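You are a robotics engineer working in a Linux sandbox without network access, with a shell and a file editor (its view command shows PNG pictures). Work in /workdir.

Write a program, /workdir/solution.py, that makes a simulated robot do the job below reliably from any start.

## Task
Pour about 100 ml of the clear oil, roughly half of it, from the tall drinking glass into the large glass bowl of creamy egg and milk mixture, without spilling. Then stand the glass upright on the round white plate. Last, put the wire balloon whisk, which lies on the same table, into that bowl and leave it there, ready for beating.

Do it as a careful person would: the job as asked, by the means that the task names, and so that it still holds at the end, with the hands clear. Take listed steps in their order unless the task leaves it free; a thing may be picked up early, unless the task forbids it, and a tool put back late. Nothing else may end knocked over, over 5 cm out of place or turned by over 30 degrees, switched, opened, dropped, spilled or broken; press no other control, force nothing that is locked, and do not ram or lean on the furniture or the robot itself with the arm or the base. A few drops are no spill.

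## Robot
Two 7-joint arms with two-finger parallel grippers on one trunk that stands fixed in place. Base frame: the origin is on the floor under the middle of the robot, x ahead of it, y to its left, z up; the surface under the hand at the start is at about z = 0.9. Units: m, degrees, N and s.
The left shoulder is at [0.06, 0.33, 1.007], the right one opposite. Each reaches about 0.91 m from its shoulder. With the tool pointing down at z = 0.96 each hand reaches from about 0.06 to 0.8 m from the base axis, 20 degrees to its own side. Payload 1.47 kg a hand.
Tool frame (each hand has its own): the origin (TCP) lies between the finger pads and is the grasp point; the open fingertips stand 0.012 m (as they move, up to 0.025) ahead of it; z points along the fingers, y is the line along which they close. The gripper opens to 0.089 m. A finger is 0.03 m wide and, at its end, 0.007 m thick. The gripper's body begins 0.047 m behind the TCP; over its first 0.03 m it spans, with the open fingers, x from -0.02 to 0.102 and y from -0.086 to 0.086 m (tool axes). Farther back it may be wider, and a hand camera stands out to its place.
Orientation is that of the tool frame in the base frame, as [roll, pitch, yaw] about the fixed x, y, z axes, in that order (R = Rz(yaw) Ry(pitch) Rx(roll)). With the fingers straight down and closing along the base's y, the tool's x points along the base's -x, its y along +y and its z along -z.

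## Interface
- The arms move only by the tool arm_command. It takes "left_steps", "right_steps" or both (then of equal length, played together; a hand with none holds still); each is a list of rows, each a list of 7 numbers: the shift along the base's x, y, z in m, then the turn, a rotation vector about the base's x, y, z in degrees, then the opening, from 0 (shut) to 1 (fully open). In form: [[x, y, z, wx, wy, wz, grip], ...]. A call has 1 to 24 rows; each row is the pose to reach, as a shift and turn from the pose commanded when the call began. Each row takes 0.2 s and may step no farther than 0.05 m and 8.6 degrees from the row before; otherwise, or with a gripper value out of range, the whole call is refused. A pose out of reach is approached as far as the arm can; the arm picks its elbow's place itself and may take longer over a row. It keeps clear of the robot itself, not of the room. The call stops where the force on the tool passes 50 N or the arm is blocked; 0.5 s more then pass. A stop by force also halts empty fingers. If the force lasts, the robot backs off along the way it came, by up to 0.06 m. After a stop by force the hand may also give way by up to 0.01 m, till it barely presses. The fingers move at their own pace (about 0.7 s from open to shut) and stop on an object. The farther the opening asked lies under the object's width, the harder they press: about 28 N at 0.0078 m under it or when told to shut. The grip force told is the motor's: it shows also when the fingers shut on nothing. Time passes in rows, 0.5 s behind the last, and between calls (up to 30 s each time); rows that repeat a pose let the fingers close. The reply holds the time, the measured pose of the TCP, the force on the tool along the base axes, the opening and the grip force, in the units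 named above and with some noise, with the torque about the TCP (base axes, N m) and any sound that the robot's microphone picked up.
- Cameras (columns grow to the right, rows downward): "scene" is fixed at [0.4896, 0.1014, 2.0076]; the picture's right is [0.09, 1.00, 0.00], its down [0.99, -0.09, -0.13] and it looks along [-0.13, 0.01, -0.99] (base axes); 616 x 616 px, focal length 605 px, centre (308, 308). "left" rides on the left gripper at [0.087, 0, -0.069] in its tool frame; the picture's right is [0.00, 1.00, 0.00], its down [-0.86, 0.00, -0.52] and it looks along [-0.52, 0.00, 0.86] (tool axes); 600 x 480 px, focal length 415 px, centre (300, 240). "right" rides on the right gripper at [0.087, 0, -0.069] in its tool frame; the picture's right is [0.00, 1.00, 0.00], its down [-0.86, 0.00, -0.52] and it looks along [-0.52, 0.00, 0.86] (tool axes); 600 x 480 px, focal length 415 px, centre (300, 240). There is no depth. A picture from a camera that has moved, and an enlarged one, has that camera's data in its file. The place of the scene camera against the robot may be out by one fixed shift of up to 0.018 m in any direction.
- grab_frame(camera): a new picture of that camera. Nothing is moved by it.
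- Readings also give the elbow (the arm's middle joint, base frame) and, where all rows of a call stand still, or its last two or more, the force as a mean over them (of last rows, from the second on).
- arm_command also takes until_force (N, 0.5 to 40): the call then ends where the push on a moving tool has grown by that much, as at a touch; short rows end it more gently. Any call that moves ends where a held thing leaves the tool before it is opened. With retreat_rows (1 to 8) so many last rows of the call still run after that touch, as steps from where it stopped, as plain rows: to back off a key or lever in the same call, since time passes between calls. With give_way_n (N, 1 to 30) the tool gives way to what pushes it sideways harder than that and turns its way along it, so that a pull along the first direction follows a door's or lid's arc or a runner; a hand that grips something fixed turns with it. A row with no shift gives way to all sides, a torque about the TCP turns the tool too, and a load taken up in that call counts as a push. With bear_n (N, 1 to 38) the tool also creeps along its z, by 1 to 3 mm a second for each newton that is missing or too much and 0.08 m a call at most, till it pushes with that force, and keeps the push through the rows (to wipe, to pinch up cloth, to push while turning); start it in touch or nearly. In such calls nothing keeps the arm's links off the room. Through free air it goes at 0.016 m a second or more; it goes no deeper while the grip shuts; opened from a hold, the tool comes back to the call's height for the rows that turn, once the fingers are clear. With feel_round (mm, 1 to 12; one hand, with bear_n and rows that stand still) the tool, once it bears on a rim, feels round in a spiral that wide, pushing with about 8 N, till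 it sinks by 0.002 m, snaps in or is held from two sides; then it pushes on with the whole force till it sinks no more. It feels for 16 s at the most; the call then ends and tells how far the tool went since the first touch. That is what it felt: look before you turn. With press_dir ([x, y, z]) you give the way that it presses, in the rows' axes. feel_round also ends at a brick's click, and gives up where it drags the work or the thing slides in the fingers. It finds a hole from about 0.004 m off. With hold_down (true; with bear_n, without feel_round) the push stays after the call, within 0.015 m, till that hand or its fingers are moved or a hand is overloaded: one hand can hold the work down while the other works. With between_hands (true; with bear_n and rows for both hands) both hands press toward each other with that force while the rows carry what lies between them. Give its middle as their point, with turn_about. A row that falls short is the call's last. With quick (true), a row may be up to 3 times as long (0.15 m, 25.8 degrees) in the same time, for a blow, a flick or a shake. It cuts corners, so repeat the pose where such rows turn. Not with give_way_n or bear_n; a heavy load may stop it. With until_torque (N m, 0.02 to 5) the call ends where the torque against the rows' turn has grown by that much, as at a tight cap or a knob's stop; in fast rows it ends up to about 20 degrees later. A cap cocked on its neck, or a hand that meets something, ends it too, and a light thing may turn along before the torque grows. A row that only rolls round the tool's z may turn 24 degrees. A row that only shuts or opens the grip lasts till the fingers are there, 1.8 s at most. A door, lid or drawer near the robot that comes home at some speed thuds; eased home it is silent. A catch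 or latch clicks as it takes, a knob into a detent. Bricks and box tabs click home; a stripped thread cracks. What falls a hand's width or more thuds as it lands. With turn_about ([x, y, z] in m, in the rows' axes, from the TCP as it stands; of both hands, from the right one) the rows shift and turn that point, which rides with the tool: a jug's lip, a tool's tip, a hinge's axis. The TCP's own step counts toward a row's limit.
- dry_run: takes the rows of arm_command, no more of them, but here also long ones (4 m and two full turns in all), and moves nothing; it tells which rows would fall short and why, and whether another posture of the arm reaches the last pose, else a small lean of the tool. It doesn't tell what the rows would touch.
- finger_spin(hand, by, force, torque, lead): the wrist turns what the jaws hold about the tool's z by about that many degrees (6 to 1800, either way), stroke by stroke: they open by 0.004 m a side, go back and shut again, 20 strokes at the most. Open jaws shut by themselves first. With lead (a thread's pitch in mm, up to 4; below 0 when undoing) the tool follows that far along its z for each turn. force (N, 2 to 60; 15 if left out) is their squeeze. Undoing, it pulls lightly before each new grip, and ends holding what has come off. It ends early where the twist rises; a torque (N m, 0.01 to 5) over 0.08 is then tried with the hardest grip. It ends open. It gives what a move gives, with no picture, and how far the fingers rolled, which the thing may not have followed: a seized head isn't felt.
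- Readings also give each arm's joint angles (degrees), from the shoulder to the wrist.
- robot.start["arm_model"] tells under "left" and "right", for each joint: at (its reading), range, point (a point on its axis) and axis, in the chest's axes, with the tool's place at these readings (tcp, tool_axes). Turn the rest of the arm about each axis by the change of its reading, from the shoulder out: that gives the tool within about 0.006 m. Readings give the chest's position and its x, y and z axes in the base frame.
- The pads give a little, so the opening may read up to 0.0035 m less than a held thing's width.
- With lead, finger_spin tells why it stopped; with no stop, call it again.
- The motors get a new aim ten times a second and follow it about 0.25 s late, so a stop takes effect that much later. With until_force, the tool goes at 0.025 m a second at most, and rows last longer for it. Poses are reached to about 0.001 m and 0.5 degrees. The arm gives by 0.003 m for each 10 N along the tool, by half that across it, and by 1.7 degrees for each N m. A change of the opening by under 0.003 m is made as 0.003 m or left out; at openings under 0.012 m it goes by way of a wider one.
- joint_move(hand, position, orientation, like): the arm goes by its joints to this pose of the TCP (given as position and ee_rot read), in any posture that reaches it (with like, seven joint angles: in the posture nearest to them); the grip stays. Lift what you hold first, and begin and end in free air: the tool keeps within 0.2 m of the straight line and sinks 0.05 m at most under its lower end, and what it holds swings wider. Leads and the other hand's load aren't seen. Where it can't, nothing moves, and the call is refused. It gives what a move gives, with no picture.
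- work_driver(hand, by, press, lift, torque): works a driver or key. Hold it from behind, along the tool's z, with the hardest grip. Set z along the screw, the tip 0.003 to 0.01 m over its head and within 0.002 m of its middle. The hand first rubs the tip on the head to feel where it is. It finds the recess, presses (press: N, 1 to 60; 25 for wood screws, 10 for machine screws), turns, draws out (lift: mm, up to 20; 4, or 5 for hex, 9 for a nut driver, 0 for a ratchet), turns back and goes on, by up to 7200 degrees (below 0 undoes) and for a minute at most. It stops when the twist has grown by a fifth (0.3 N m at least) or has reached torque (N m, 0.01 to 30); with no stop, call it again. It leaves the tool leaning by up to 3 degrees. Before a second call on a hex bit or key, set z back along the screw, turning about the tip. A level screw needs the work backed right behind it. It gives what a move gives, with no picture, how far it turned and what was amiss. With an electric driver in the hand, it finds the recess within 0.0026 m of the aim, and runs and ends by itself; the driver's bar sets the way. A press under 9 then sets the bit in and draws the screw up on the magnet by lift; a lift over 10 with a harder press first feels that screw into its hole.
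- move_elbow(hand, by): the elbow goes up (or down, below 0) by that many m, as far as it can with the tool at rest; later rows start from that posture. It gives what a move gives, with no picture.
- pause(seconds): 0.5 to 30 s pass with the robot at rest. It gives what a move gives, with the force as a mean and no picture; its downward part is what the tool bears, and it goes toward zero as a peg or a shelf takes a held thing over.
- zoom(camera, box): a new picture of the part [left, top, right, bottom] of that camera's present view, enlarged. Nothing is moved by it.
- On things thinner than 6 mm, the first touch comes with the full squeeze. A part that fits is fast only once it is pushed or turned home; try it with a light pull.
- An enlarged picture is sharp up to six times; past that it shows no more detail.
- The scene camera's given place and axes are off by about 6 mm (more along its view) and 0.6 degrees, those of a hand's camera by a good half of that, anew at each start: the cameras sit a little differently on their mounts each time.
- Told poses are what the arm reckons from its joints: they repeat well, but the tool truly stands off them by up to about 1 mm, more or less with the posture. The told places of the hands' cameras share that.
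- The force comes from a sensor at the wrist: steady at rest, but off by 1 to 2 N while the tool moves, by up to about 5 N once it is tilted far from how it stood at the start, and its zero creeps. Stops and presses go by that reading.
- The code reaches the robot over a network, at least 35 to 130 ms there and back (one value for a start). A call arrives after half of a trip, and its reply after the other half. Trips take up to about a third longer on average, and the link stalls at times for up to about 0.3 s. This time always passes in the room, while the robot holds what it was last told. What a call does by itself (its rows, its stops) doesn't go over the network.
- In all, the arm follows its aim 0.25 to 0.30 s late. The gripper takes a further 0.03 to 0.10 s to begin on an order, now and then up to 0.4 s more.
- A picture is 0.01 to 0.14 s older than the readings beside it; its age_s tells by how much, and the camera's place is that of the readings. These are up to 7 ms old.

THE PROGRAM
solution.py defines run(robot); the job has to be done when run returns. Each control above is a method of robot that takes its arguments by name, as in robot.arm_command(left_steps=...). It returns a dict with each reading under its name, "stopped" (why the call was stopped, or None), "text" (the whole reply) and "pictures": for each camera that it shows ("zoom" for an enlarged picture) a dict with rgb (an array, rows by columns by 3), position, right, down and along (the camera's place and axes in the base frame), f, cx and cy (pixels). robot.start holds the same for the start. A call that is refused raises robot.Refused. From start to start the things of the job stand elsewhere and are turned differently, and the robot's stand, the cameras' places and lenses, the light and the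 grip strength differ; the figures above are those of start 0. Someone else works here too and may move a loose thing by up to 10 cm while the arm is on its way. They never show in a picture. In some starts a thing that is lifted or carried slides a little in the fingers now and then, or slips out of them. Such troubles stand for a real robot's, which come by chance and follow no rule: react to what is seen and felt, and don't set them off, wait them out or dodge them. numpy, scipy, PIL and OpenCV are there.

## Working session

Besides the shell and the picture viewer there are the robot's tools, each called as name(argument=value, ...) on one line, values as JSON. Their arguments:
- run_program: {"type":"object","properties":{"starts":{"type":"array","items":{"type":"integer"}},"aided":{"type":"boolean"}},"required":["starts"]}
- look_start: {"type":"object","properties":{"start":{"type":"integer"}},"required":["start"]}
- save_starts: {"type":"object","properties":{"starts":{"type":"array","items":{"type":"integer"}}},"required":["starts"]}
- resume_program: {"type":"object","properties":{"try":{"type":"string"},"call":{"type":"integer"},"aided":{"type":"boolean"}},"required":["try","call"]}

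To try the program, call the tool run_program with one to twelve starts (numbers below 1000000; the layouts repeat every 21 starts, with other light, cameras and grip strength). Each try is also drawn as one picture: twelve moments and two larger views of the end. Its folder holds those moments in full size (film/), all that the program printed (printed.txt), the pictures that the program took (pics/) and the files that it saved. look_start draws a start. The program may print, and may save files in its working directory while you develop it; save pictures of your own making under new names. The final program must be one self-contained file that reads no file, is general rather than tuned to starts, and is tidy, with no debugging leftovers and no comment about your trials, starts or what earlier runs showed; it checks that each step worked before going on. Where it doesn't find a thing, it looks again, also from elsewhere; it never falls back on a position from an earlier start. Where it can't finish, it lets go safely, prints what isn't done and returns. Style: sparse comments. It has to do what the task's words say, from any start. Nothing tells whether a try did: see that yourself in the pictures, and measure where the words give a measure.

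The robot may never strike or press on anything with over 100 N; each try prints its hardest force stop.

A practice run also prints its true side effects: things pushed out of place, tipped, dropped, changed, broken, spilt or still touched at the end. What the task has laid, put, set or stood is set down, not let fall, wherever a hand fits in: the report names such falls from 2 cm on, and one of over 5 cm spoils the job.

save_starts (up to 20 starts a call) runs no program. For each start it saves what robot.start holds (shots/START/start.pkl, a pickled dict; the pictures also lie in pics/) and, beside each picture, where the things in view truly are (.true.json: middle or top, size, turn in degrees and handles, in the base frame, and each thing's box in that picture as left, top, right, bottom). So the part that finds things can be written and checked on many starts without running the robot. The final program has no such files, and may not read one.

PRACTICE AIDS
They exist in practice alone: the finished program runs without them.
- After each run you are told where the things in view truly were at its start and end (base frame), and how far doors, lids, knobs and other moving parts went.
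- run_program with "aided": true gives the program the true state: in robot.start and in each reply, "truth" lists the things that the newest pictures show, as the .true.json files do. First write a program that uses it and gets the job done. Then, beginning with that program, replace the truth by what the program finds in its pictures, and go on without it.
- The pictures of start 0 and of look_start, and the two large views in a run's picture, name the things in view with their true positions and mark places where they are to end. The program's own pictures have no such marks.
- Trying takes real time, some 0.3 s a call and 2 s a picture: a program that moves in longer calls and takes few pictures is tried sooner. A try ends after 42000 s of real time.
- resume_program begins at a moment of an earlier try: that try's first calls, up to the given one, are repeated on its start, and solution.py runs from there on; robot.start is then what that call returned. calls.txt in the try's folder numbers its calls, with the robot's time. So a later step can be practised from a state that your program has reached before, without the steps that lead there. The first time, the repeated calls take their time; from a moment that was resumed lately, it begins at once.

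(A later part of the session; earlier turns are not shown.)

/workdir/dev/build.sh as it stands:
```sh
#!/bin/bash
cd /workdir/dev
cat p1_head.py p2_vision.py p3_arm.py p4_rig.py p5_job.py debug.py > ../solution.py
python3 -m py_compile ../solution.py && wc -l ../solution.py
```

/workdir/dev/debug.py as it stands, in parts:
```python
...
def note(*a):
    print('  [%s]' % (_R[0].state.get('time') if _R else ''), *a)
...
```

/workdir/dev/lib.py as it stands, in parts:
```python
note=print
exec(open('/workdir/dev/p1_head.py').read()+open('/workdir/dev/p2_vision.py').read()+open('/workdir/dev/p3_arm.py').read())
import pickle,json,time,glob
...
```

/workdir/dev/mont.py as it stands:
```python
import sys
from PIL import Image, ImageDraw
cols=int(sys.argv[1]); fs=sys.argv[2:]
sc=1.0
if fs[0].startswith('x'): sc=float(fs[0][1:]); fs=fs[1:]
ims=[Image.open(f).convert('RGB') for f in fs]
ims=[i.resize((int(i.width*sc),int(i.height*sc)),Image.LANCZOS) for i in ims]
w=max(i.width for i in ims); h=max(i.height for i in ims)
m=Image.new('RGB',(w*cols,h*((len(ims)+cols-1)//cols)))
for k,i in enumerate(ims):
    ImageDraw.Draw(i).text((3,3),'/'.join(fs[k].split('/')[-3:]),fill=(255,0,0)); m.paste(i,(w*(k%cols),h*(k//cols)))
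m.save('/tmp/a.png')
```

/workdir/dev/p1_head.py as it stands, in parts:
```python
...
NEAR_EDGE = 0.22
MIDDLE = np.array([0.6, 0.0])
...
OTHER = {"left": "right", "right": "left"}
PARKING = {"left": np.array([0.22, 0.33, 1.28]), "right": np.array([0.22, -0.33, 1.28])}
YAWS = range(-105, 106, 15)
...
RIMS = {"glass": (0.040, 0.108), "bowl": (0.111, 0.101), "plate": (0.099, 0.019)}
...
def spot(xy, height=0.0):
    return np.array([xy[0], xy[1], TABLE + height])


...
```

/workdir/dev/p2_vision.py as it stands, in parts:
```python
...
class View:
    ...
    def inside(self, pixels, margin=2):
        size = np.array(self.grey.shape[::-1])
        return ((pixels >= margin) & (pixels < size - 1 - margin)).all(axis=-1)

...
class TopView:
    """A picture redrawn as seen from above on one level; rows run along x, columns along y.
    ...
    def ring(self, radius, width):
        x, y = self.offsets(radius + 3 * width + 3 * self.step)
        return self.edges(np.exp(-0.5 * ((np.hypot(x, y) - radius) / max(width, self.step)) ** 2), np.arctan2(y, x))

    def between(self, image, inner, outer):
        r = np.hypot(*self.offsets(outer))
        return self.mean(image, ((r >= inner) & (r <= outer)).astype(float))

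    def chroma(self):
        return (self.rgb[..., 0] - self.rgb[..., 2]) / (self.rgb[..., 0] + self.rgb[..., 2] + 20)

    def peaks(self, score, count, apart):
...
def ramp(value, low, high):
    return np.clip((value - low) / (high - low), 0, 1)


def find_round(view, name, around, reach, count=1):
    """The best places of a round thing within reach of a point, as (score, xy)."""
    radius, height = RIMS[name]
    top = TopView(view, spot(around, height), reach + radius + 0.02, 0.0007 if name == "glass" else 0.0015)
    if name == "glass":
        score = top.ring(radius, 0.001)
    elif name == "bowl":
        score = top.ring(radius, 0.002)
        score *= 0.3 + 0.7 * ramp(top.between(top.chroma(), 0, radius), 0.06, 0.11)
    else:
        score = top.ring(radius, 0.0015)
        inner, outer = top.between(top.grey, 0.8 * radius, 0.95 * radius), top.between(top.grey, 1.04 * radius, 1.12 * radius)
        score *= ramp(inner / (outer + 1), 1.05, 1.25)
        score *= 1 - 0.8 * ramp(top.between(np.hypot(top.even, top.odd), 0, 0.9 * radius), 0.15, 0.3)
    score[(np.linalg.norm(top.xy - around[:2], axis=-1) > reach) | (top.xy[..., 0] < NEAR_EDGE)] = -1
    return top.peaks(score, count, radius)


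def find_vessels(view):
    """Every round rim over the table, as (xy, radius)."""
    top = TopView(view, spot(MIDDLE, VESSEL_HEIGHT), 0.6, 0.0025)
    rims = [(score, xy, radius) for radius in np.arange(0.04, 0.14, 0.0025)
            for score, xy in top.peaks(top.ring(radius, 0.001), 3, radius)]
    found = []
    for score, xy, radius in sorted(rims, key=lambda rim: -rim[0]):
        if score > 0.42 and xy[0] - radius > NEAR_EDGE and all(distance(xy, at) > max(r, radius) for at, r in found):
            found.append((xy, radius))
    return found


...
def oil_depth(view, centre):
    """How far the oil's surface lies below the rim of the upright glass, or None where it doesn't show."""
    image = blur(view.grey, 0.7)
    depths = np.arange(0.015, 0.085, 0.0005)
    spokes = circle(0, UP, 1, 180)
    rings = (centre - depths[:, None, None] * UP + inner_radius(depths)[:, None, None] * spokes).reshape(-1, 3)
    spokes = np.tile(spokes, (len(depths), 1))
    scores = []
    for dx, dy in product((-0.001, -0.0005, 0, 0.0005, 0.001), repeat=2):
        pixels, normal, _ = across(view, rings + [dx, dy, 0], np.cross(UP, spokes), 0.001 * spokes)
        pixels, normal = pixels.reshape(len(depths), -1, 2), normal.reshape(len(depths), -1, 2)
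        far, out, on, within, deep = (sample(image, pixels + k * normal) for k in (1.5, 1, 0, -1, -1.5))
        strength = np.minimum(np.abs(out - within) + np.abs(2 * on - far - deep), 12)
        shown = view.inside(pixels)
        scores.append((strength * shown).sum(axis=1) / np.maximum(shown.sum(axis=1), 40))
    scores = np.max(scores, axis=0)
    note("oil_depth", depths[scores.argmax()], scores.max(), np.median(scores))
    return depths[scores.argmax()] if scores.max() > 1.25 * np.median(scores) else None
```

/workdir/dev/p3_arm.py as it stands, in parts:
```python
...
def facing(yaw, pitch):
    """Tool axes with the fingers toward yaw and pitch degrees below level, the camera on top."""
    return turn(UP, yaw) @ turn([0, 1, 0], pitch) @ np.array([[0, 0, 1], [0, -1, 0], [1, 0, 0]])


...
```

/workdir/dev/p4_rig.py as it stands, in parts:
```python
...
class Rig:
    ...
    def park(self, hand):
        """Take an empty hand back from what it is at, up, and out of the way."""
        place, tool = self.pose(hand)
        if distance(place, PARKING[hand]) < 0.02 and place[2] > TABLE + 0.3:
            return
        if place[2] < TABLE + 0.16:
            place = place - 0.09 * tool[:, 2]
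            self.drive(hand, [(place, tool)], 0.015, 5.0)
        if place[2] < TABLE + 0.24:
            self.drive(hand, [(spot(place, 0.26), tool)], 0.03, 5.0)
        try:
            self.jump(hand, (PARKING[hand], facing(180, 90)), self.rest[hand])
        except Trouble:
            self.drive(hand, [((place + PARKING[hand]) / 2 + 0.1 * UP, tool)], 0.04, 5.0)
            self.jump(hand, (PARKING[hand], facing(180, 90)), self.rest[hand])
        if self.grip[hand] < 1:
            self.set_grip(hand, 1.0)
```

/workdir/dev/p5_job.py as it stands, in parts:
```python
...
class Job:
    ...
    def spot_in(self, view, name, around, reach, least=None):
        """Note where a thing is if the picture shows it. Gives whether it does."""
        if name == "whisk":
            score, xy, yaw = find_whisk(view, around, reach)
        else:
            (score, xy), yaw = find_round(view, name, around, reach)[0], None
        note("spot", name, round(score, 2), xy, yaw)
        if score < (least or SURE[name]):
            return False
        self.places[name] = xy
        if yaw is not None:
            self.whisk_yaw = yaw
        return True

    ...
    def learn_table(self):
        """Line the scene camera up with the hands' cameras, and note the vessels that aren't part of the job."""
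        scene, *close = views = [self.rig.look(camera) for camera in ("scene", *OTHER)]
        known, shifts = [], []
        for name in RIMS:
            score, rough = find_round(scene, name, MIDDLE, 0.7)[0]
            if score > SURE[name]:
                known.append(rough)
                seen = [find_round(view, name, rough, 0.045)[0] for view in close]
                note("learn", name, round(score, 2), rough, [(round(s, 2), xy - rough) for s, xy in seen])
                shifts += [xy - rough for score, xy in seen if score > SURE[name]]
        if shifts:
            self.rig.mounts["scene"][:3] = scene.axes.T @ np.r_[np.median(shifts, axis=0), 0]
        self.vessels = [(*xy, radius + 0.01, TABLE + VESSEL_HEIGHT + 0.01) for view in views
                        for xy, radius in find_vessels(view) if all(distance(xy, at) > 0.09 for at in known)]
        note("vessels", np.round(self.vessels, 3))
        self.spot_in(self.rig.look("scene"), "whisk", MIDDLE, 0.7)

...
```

View /tmp/a.png

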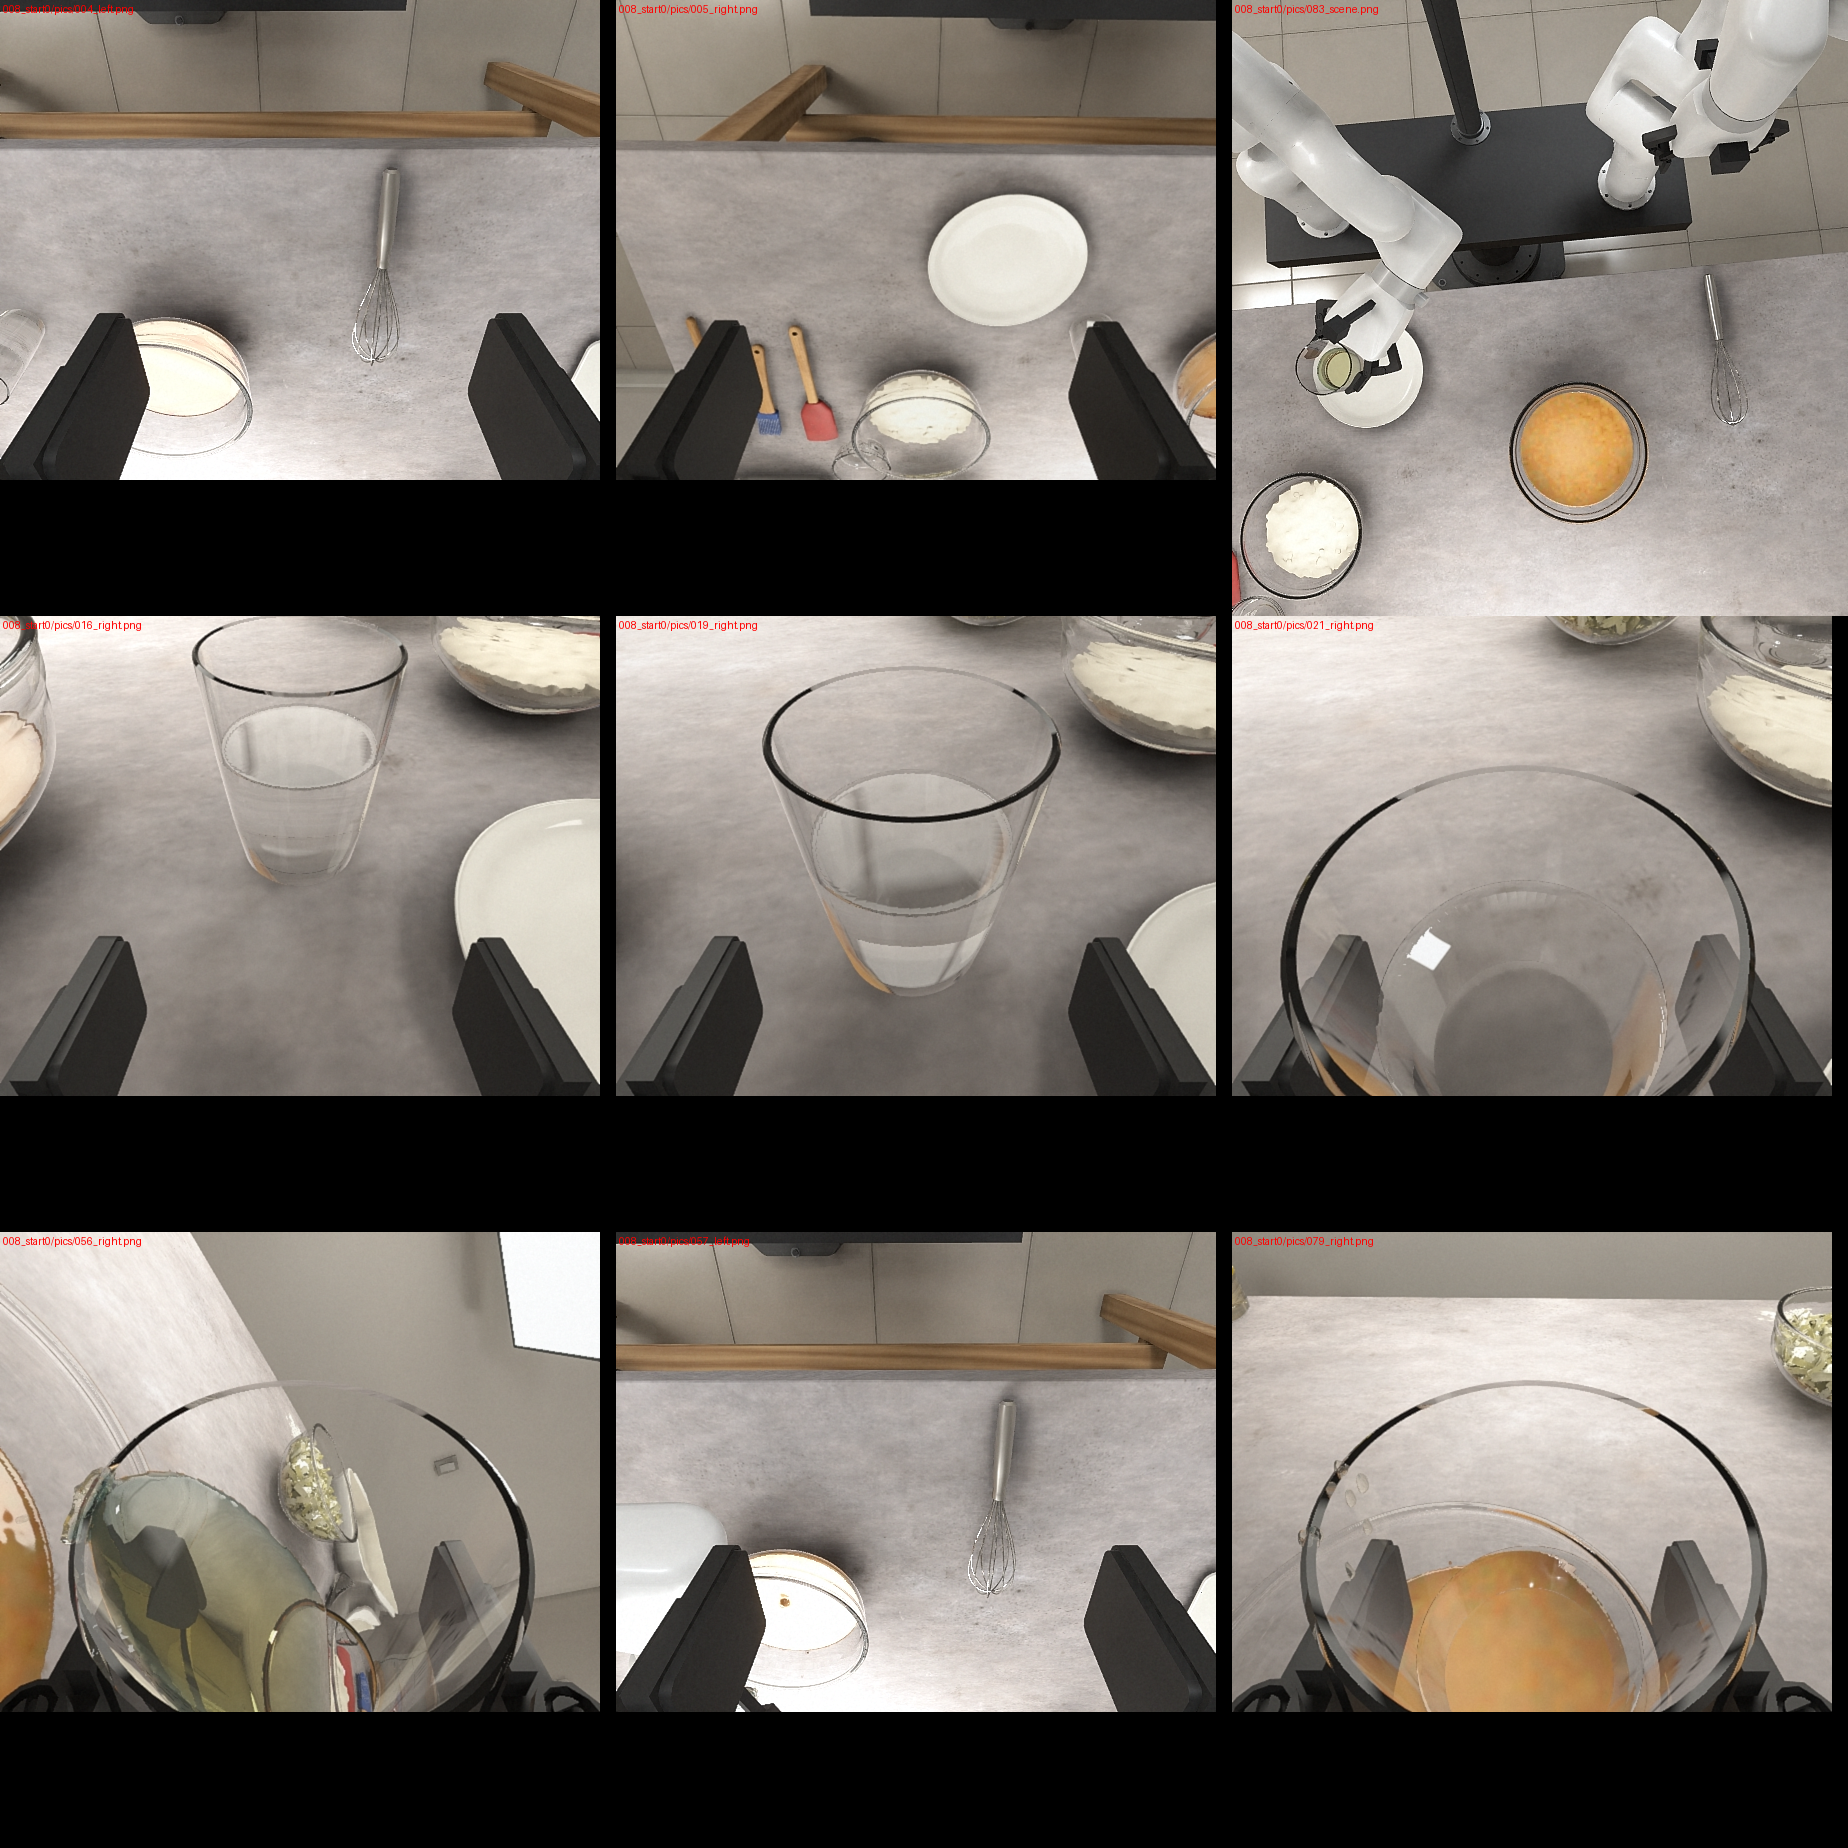

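```bash
cd /workdir; python3 - <<'E'
import re
p='/workdir/dev/p2_vision.py'; s=open(p).read()
a=s.index("def find_round"); b=s.index("def find_vessels")
s=s[:a]+'''def find_round(view, name, around, reach):
    """The best place of a round thing within reach of a point, as (score, xy).
    In a narrow search its rim alone counts, so that it may be partly hidden."""
    radius, height = RIMS[name]
    fine = name == "glass"
    top = TopView(view, spot(around, height), reach + radius + 0.02, 0.0007 if fine else 0.0015)
    score = top.ring(radius, 0.001 if fine else 0.0018)
    if name == "bowl" and reach > 0.15:
        score *= 0.3 + 0.7 * ramp(top.between(top.chroma(), 0, radius), 0.06, 0.11)
    if name == "plate" and reach > 0.15:
        inner, outer = (top.between(top.grey, a * radius, b * radius) for a, b in ((0.8, 0.95), (1.04, 1.12)))
        score *= ramp(inner / (outer + 1), 1.05, 1.25)
        score *= 1 - 0.8 * ramp(top.between(np.hypot(top.even, top.odd), 0, 0.9 * radius), 0.15, 0.3)
    score[(np.linalg.norm(top.xy - around[:2], axis=-1) > reach) | (top.xy[..., 0] < NEAR_EDGE)] = -1
    return top.peaks(score, 1, radius)[0]


'''+s[b:]
a=s.index("        strength = np.minimum(np.abs(out")
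s=s[:a]+'''        strength = np.abs(out - within) + np.abs(2 * on - far - deep)
        shown = view.inside(pixels)
        strength /= strength + 2 * np.median(strength[shown]) + 1
        scores.append((strength * shown).sum(axis=1) / np.maximum(shown.sum(axis=1), 40))
    scores = np.max(scores, axis=0)
    scores -= np.median(scores)
    weights = np.maximum(scores - scores.max() / 2, 0) * (np.abs(depths - depths[scores.argmax()]) < 0.004)
    note("oil_depth", np.average(depths, weights=weights).round(4), depths[scores.argmax()].round(4), scores.max().round(2))
    return np.average(depths, weights=weights) if scores.max() > 0.1 else None
'''
open(p,'w').write(s)
p='/workdir/dev/p5_job.py'; s=open(p).read()
s=s.replace("find_round(view, name, around, reach)[0], None","find_round(view, name, around, reach), None").replace("find_round(scene, name, MIDDLE, 0.7)[0]","find_round(scene, name, MIDDLE, 0.7)").replace("rough, 0.045)[0]","rough, 0.045)")
open(p,'w').write(s)
p='/workdir/dev/p4_rig.py'; s=open(p).read()
s=s.replace("facing(180, 90)","facing(180, 110)")
open(p,'w').write(s)
p='/workdir/dev/p1_head.py'; s=open(p).read()
s=s.replace("0.22, 0.33, 1.28","0.24, 0.33, 1.28").replace("0.22, -0.33, 1.28","0.24, -0.33, 1.28")
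open(p,'w').write(s)
E
dev/build.sh
```

```text
1067 ../solution.py
```

run_program(starts=[0,7], aided=true)

```text
start 0: the program ran to its end; ended at 330 s after 202 calls; force stops 0; side effects: none; picture: runs/009_start0/film.png
truly, at the start (base frame, m): drinking glass middle [0.55, -0.07, 0.954], turned -90.0 degrees; large glass mixing bowl middle [0.6, 0.15, 0.952], turned -90.0 degrees; side plate middle [0.43, -0.21, 0.91], turned -90.0 degrees; balloon whisk middle [0.451, 0.43, 0.922], turned 0.0 degrees
truly, at the end (base frame, m): drinking glass middle [0.433, -0.212, 0.96], turned -121.0 degrees; large glass mixing bowl middle [0.6, 0.15, 0.952], turned -90.0 degrees; side plate middle [0.43, -0.21, 0.91], turned -90.0 degrees; balloon whisk middle [0.451, 0.43, 0.922], turned 0.0 degrees
0.3145] None
  [267.2] jump left [12.6, -16.5, -12.4, 104.1, -4.1, 61.2, 0.8] [ 12. -17. -12. 104.  -4.  61.   1.]
  [267.2] spot plate 0.2 [0.624  0.1265] None
  [269.2] jump left [33.8, -17.1, 5.9, 103.1, -19.0, 70.4, 42.6] [ 36. -17.   4. 103. -19.  70.  43.]
  [269.2] spot plate 0.24 [ 0.4325 -0.211 ] None
  [275.7] jump left [51.3, -57.0, -7.9, 106.2, -22.9, 114.2, -146.2] [  54.  -17.  -10.   67.   -4.  129. -138.]
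  [280.3] jump right [8.9, -44.0, -13.4, 122.3, -8.1, 69.9, -2.7] [ 10. -44. -14. 122.  -9.  70.  -2.]
  [280.3] spot plate 0.34 [ 0.4305 -0.211 ] None
  [282.8] jump right [12.6, -16.8, -12.5, 104.2, -4.0, 61.3, 0.7] [ 12. -17. -12. 104.  -4.  61.   0.]
  [282.8] spot plate 0.33 [ 0.4305 -0.2105] None
  [285.6] jump right [33.6, -17.3, 5.9, 103.4, -18.7, 70.2, 42.2] [ 36. -17.   4. 103. -19.  70.  43.]
  [285.6] spot plate 0.35 [ 0.431 -0.209] None
  [293.2] jump right [39.2, -55.9, -6.4, 107.0, -17.8, 110.8, -154.1] [  41.   -6.    5.   73.    0.  114. -133.]
stand_glass: the plate was not found
  [293.2] spot glass 0.84 [ 0.4352 -0.2174] None
  [293.2] spot bowl 0.91 [0.597 0.144] None
  [293.2] spot plate 0.39 [ 0.4335 -0.213 ] None
  [293.2] spot plate 0.15 [1.098  0.0465] None
  [293.2] spot plate 0.18 [1.0935 0.336 ] None
  [293.2] spot plate 0.4 [ 0.4335 -0.213 ] None
  [301.5] jump left [8.8, -43.9, -13.6, 122.2, -7.8, 69.9, -2.9] [ 10. -44. -14. 122.  -9.  70.  -2.]
  [301.5] spot plate 0.09 [0.366  0.3205] None
  [303.3] jump left [12.7, -16.5, -12.6, 103.9, -3.7, 61.3, 0.5] [ 12. -17. -12. 104.  -4.  61.   1.]
  [303.3] spot plate 0.18 [0.624 0.125] None
  [306.0] jump left [33.7, -17.2, 5.8, 103.2, -18.6, 70.3, 42.3] [ 36. -17.   4. 103. -19.  70.  43.]
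  [306.0] spot plate 0.23 [ 0.431  -0.2095] None
  [313.2] jump left [51.4, -56.7, -7.9, 106.0, -22.8, 114.3, -146.4] [  54.  -17.  -10.   67.   -4.  129. -138.]
  [317.0] jump right [9.0, -43.9, -13.6, 122.2, -8.0, 69.9, -2.8] [ 10. -44. -14. 122.  -9.  70.  -2.]
  [317.0] spot plate 0.34 [ 0.429 -0.211] None
  [319.4] jump right [12.8, -16.7, -12.7, 104.0, -3.9, 61.4, 0.4] [ 12. -17. -12. 104.  -4.  61.   0.]
  [319.4] spot plate 0.33 [ 0.4305 -0.2105] None
  [322.1] jump right [35.3, -17.4, 4.4, 103.5, -18.8, 70.1, 42.3] [ 37. -17.   3. 103. -20.  70.  43.]
  [322.1] spot plate 0.34 [ 0.431  -0.2105] None
  [330.3] jump right [39.5, -55.7, -6.5, 106.8, -18.0, 111.0, -154.2] [  41.   -6.    5.   73.    0.  114. -133.]
stand_glass: the plate was not found
not done stand_glass

start 7: the program ran to its end; ended at 214 s after 130 calls; force stops 0; side effects: none; picture: runs/009_start7/film.png
truly, at the start (base frame, m): drinking glass middle [0.7, -0.17, 0.954], turned -90.0 degrees; large glass mixing bowl middle [0.75, 0.05, 0.952], turned -90.0 degrees; side plate middle [0.58, -0.31, 0.91], turned -90.0 degrees; balloon whisk middle [0.601, 0.33, 0.922], turned 0.0 degrees
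truly, at the end (base frame, m): drinking glass middle [0.586, -0.306, 0.96], turned -154.0 degrees; large glass mixing bowl middle [0.75, 0.05, 0.952], turned -90.0 degrees; side plate middle [0.58, -0.31, 0.91], turned -90.0 degrees; balloon whisk middle [0.713, 0.058, 0.991], turned -16.0 degrees
, -3.7, 61.2, 0.6] [ 12. -17. -12. 104.  -4.  61.   1.]
  [162.6] spot plate 0.55 [ 0.5775 -0.3095] None
  [170.0] jump right [46.6, -56.2, -7.4, 106.3, -21.1, 113.0, -149.4] [  49.  -13.   -6.   69.   -2.  124. -138.]
  [170.0] spot glass 0.86 [ 0.5878 -0.3066] None
  [170.0] spot whisk 0.44 [0.6075 0.3275] 0.0
  [170.0] spot bowl 0.91 [0.756  0.0465] None
  [183.9] jump left [10.1, -16.9, -8.2, 114.5, -4.3, 51.4, 3.4] [ 12. -17. -10. 115.  -5.  51.   4.]
  [183.9] enter whisk left 3.944680579697688 52
  [183.9] spot whisk 0.53 [0.602 0.33 ] 0.0
  [187.0] at left [0.4962 0.3297 1.0622] [7.3, -34.1, -7.0, 148.0, -7.9, 28.1, 5.8] miss [-0.0008 -0.0003  0.0002] [0.3152 0.0006 0.0463]
  [187.0] spot whisk 0.4 [0.596 0.331] 0.0
  [190.6] at left [0.4913 0.3312 0.982 ] [4.9, -28.5, -6.6, 158.2, -9.9, 12.0, 6.8] miss [ 0.0003  0.0002 -0.    ] [-0.2357  0.2004  0.0149]
  [192.6] at left [0.4907 0.3309 0.9316] [3.7, -20.7, -6.4, 162.1, -10.5, 0.7, 7.5] miss [-0.0003 -0.0001 -0.0004] [ 0.2367 -0.0996 -0.0155]
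  [194.4] grip whisk 0.0209
  [196.7]       TRUE whisk [0.602 0.33  1.072] {'yaw': 0.0, 'tilt': 5}
  [196.7] at left [0.4913 0.3305 1.0814] [8.3, -36.0, -7.8, 145.8, -8.6, 32.4, 6.2] miss [ 0.0006 -0.0004 -0.0002] [ 0.0793 -0.0997  0.0614]
  [196.7] best 2.1581321113768532 -15
  [199.8]       TRUE whisk [0.711 0.059 1.112] {'yaw': -15.0, 'tilt': 25}
  [199.8] at left [0.6227 0.0828 1.1747] [22.3, 34.9, 5.6, 35.0, -5.5, 102.3, 10.1] miss [-0.0009  0.001   0.0015] [-0.385   0.4135  0.0626]
  [199.8] spot bowl 0.81 [0.756  0.0465] None
  [199.8]       TRUE whisk [0.711 0.059 1.108] {'yaw': -15.0, 'tilt': 25}
  [202.1]       TRUE whisk [0.712 0.058 1.017] {'yaw': -15.0, 'tilt': 25}
  [202.1] at left [0.6241 0.0818 1.0808] [19.8, 22.6, 6.2, 70.8, -3.9, 78.8, 10.8] miss [ 0.0005  0.     -0.0004] [0.0411 0.092  0.0326]
  [204.8]       TRUE whisk [0.713 0.057 0.998] {'yaw': -15.0, 'tilt': 24}
  [204.8] lower stopped in row 10 (left hand): the force on the tool changed by as much as was asked; the commanded pose now lies on the row's line, as far along as the tool got [0.6248 0.0819 1.0597] [-0.1, 0.0, -1.5]
  [204.8] balloon [ 0.0398 -0.0104  0.0565] True
  [206.4]       TRUE whisk [0.713 0.058 0.991] {'yaw': -16.0, 'tilt': 20}
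  [208.4] at left [0.6128 0.0841 1.1487] [20.6, 24.9, 6.3, 55.9, -4.2, 91.6, 10.7] miss [ 0.     -0.0009 -0.0001] [ 0.  -0.   0.1]
  [212.2] jump left [53.4, -57.3, -8.0, 106.1, -23.8, 114.9, -144.9] [  45.  -20.  -11.   96.   -4.  105. -147.]
```

```bash
cd /workdir; grep -v ' at \(left\|right\)' runs/009_start7/printed.txt | cut -c1-200 | head -90; grep 'WEIGHT\|FULL\|POURED\|FINAL\|oil_depth\|learn' runs/009_start0/printed.txt| cut -c1-200; ls runs/009_start7/pics/*.png | xargs -n1 basename | tr '\n' ' '
```

```text
  [1.7]       TRUE glass [ 0.7   -0.17   0.954] {'yaw': -90.0, 'tilt': 0}
  [1.7]       TRUE bowl [0.75  0.05  0.952] {'yaw': -90.0, 'tilt': 0}
  [1.7]       TRUE plate [ 0.58 -0.31  0.91] {'yaw': -90.0, 'tilt': 0}
  [1.7]       TRUE whisk [0.601 0.33  0.922] {'yaw': 0.0, 'tilt': 5}
  [3.3] jump left [43.9, -56.4, -7.1, 106.8, -19.8, 112.0, -151.1] [  45.  -20.  -11.   96.   -4.  105. -147.]
  [4.9] jump right [46.9, -56.7, -7.3, 106.6, -21.4, 112.9, -149.1] [  49.  -13.   -6.   69.   -2.  124. -138.]
  [4.9] mount left [ 0.001   0.0012 -0.0018 -0.1087] 1.0
  [4.9] mount right [-0.0016 -0.0021 -0.0022 -0.2031] 0.9583333333333334
  [4.9] learn glass 0.77 [ 0.6944 -0.1821] [(0.04, array([-0.0277,  0.0346])), (0.67, array([0.0155, 0.0122]))]
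  [4.9] learn bowl 0.92 [0.744  0.0345] [(0.55, array([-0.0015,  0.018 ])), (0.34, array([0.0105, 0.009 ]))]
  [4.9] learn plate 0.92 [ 0.573 -0.321] [(0.0, array([0.006, 0.012])), (0.75, array([0.012, 0.009]))]
  [4.9] vessels [[ 0.275  0.285  0.053  1.   ]
 [ 0.668  0.082  0.093  1.   ]
 [ 0.75  -0.408  0.08   1.   ]
 [ 0.847 -0.42   0.105  1.   ]]
  [4.9] spot whisk 0.44 [0.6059 0.3291] 1.5
  [4.9] spot glass 0.78 [ 0.7066 -0.17  ] None
  [4.9] spot bowl 0.92 [0.7575 0.048 ] None
  [4.9] spot plate 0.92 [ 0.585 -0.309] None
  [30.2] jump right [26.6, -13.6, 6.6, 125.3, -88.2, 45.5, 105.7] [ 26. -14.   7. 125. -88.  45. 106.]
  [30.2] enter glass right 3.4833213642187895 -15
  [30.2] spot glass 0.83 [ 0.6989 -0.1693] None
  [30.2] rim 0 [ 0.7007 -0.1699  1.0051] 1.0
  [32.1] rim 1 [ 0.7016 -0.1696  1.0058] 1.0
  [33.9] rim 2 [ 0.7014 -0.1709  1.0074] 0.87
  [33.9] oil_depth 0.0415 0.042 0.41
  [35.3] rim 3 [ 0.7017 -0.1701  1.0066] 0.99
  [35.3] oil_depth 0.0418 0.0425 0.38
  [37.0] rim 4 [ 0.7015 -0.1703  1.0078] 0.98
  [37.0] oil_depth 0.0399 0.0395 0.39
  [39.2] grip glass 0.0752
  [39.2] FULL 204.31885771459923
  [40.3]       TRUE glass [ 0.701 -0.17   0.975] {'yaw': -90.0, 'tilt': 0}
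  [40.3] held glass [ 0.0448 -0.0005 -0.0066] [ 0.9696 -0.0043 -0.2448] 0.96 0.0752
  [42.2]       TRUE glass [ 0.7   -0.17   1.089] {'yaw': -90.0, 'tilt': 0}
  [42.2] held glass [ 0.0444  0.0002 -0.0093] [ 0.961   0.0265 -0.2754] 0.81 0.0752
  [42.2] best 2.3259221571020237 (-15, -1)
  [45.1]       TRUE glass [0.747 0.009 1.089] {'yaw': -90.0, 'tilt': 2}
  [45.1] spot bowl 0.65 [0.753 0.048] None
  [45.1] held glass [ 0.0446 -0.0003 -0.0064] [ 0.97   -0.0038 -0.2432] 0.92 0.0752
  [64.3] WEIGHT before -4.02 0.033
  [67.9]       TRUE glass [ 0.736 -0.012  1.083] {'yaw': -87.0, 'tilt': 30}
  [67.9] spot bowl 0.64 [0.756  0.0465] None
  [71.0]       TRUE glass [ 0.738 -0.017  1.082] {'yaw': -84.0, 'tilt': 46}
  [71.0] held glass [ 0.0451 -0.0011 -0.0066] [ 0.9682 -0.007  -0.2502] 0.9 0.0752
  [78.8]       TRUE glass [ 0.738 -0.017  1.09 ] {'yaw': -73.0, 'tilt': 65}
  [89.7]       TRUE glass [ 0.738 -0.017  1.083] {'yaw': -85.0, 'tilt': 40}
  [96.4]       TRUE glass [0.745 0.007 1.073] {'yaw': -90.0, 'tilt': 1}
  [97.4]       TRUE glass [0.745 0.008 1.09 ] {'yaw': -90.0, 'tilt': 1}
  [116.4] WEIGHT after -3.152 0.021
  [116.4] held glass [ 0.0449 -0.0006 -0.0069] [ 0.9696 -0.0034 -0.2449] 0.93 0.0752
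  [116.4] oil_depth 0.066 0.067 0.39
  [116.4] POURED 93.55720579283593 tilt 64.80000000000035 model 100.44392773169515
  [116.4] spot plate 0.88 [ 0.585 -0.309] None
  [116.4] held glass [ 0.0449 -0.0006 -0.0069] [ 0.9696 -0.003  -0.2448] 0.95 0.0752
  [116.4] best 1.1619534516282775 -75
  [121.2]       TRUE glass [ 0.583 -0.309  1.09 ] {'yaw': -153.0, 'tilt': 1}
  [121.2] spot plate 0.55 [ 0.5865 -0.309 ] None
  [121.2] held glass [ 0.0462 -0.0006 -0.0055] [ 0.9756  0.0008 -0.2197] 0.89 0.0744
  [123.6]       TRUE glass [ 0.586 -0.307  0.985] {'yaw': -154.0, 'tilt': 1}
  [123.6] spot plate 0.6 [ 0.5865 -0.309 ] None
  [123.6] held glass [ 0.0459 -0.0008 -0.0051] [ 0.9763 -0.0016 -0.2166] 0.97 0.0744
  [124.6]       TRUE glass [ 0.586 -0.307  0.975] {'yaw': -154.0, 'tilt': 1}
  [127.0]       TRUE glass [ 0.586 -0.307  0.961] {'yaw': -154.0, 'tilt': 1}
  [127.0] lower stopped in row 9 (right hand): the force on the tool changed by as much as was asked; the commanded pose now lies on the row's line, as far along as the tool got [ 0.5845 -0.3036  0.96
  [127.0] stands [ 0.5866 -0.3094  1.0144]
  [130.9] oil_depth 0.0677 0.0675 0.16
  [130.9] stood [ 0.5869 -0.3069  1.0136] [ 0.     -0.0053  1.    ] 0.7416666666666667 FINAL 100.71409648966458
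  [139.1] jump right [46.8, -56.6, -7.4, 106.4, -21.1, 112.8, -149.4] [  49.  -13.   -6.   69.   -2.  124. -138.]
  [139.1] spot plate 0.18 [ 0.585 -0.309] None
  [139.1] spot plate 0.39 [0.783  0.0315] None
  [139.1] spot plate 0.45 [ 0.5835 -0.312 ] None
  [139.1] spot plate 0.18 [ 0.585 -0.309] None
  [146.4] jump left [8.9, -44.0, -13.6, 122.3, -8.1, 69.9, -2.7] [ 10. -44. -14. 122.  -9.  70.  -2.]
  [146.4] spot plate 0.06 [0.27 0.46] None
  [148.0] jump left [12.7, -16.4, -12.6, 103.7, -3.9, 61.5, 0.7] [ 12. -17. -12. 104.  -4.  61.   1.]
  [148.0] spot plate 0.13 [0.546 0.242] None
  [150.1] jump left [34.9, -17.3, 4.9, 103.4, -19.0, 70.2, 42.8] [ 37. -17.   3. 103. -20.  70.  43.]
  [150.1] spot plate 0.1 [0.7775 0.0665] None
  [156.5] jump left [43.5, -56.4, -6.9, 106.8, -19.7, 111.9, -151.4] [  45.  -20.  -11.   96.   -4.  105. -147.]
  [160.2] jump right [8.9, -44.3, -13.7, 122.6, -8.0, 69.6, -2.9] [ 10. -44. -14. 122.  -9.  70.  -2.]
  [160.2] spot plate 0.45 [ 0.5775 -0.31  ] None
  [162.6] jump right [12.7, -16.6, -12.7, 104.1, -3.7, 61.2, 0.6] [ 12. -17. -12. 104.  -4.  61.   1.]
  [162.6] spot plate 0.55 [ 0.5775 -0.3095] None
  [170.0] jump right [46.6, -56.2, -7.4, 106.3, -21.1, 113.0, -149.4] [  49.  -13.   -6.   69.   -2.  124. -138.]
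  [170.0] spot glass 0.86 [ 0.5878 -0.3066] None
  [170.0] spot whisk 0.44 [0.6075 0.3275] 0.0
  [170.0] spot bowl 0.91 [0.756  0.0465] None
  [183.9] jump left [10.1, -16.9, -8.2, 114.5, -4.3, 51.4, 3.4] [ 12. -17. -10. 115.  -5.  51.   4.]
  [183.9] enter whisk left 3.944680579697688 52
  [5.4] learn glass 0.78 [ 0.5532 -0.0632] [(0.23, array([-0.0033, -0.0055])), (0.7, array([-0.002 , -0.0099]))]
  [5.4] learn bowl 0.9 [0.6   0.153] [(0.69, array([-0.003, -0.003])), (0.2, array([ 0.0045, -0.0105]))]
  [5.4] learn plate 0.84 [ 0.4365 -0.2025] [(0.0, array([0.0345, 0.024 ])), (0.84, array([-0.0045, -0.0105]))]
  [33.6] oil_depth 0.0413 0.0415 0.4
  [35.2] oil_depth 0.0416 0.0425 0.37
  [36.9] oil_depth 0.0398 0.0395 0.39
  [38.8] FULL 206.34397561561153
  [64.8] WEIGHT before -3.515 0.021
  [118.2] WEIGHT after -2.597 0.035
  [118.2] oil_depth 0.0655 0.066 0.35
  [118.2] POURED 93.78199030947158 tilt 64.40000000000035 model 99.76265912177867
  [133.0] oil_depth 0.0674 0.067 0.19
  [133.0] stood [ 0.4335 -0.2139  1.014 ] [0.0004 0.02   0.9998] 0.8 FINAL 100.9566471306447
000_left.png 000_right.png 000_scene.png 005_scene.png 006_left.png 007_right.png 008_scene.png 009_scene.png 010_scene.png 011_scene.png 014_right.png 016_right.png 018_right.png 021_right.png 023_right.png 026_right.png 029_right.png 031_scene.png 032_right.png 049_scene.png 051_right.png 057_right.png 058_left.png 080_right.png 081_scene.png 082_right.png 084_scene.png 085_right.png 087_scene.png 088_right.png 094_right.png 098_scene.png 099_left.png 100_right.png 101_scene.png 103_left.png 105_left.png 108_left.png 114_right.png 116_right.png 121_scene.png 122_scene.png 123_scene.png 125_left.png 127_left.png 130_left.png 132_left.png 134_left.png 136_left.png 138_scene.png 139_left.png 142_left.png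 145_left.png 149_left.png 150_scene.png 
```

View /workdir/runs/009_start7/film.png

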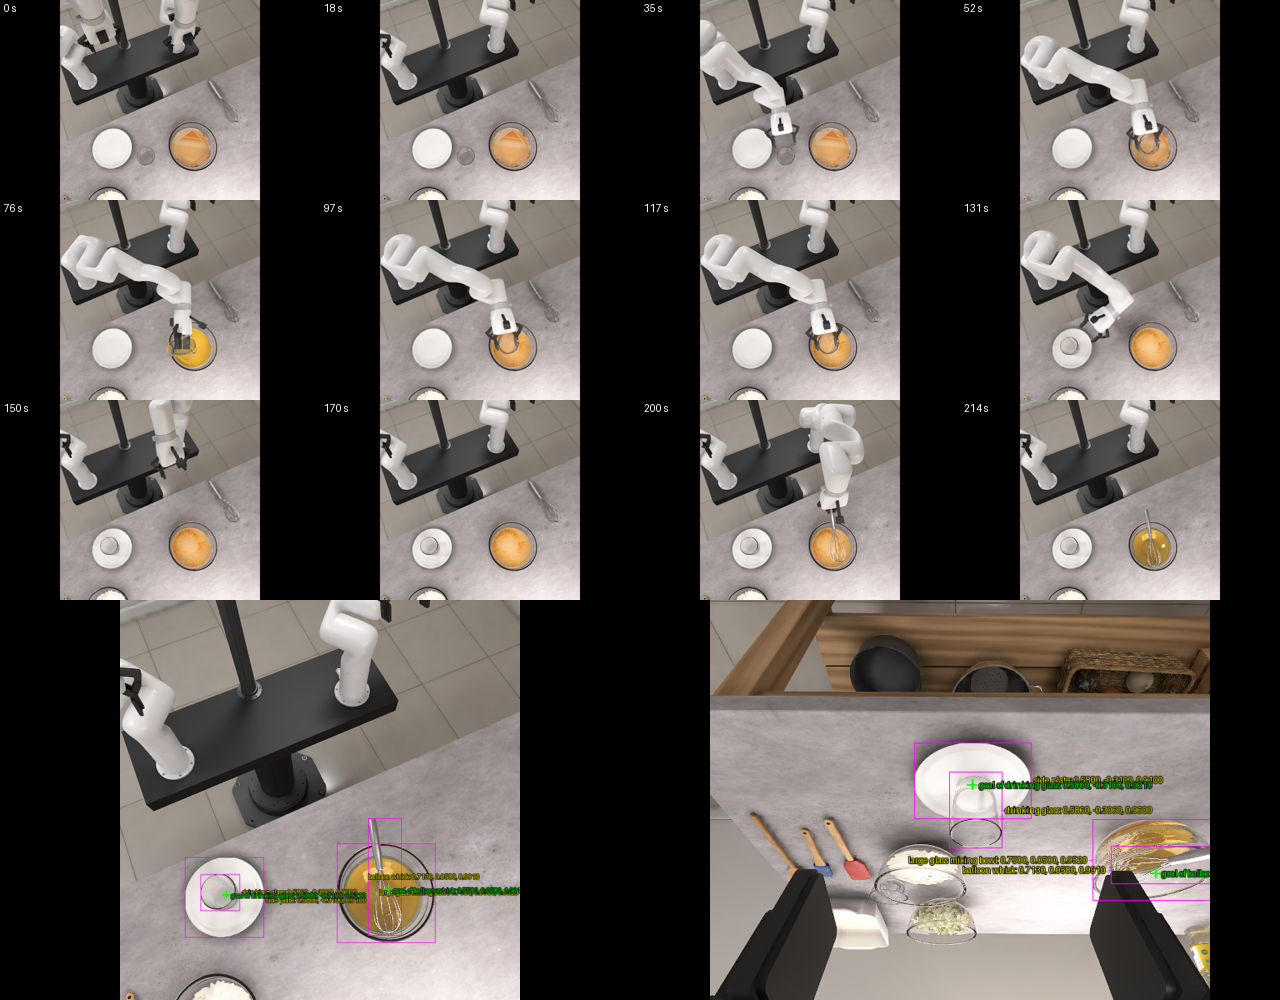

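```bash
cd /workdir; P=runs/009_start7/pics; python3 dev/mont.py 4 x0.8 $P/125_left.png $P/127_left.png $P/130_left.png $P/132_left.png $P/134_left.png $P/136_left.png $P/138_scene.png $P/139_left.png $P/142_left.png $P/145_left.png $P/149_left.png $P/150_scene.png
```

```text
(no output)
```

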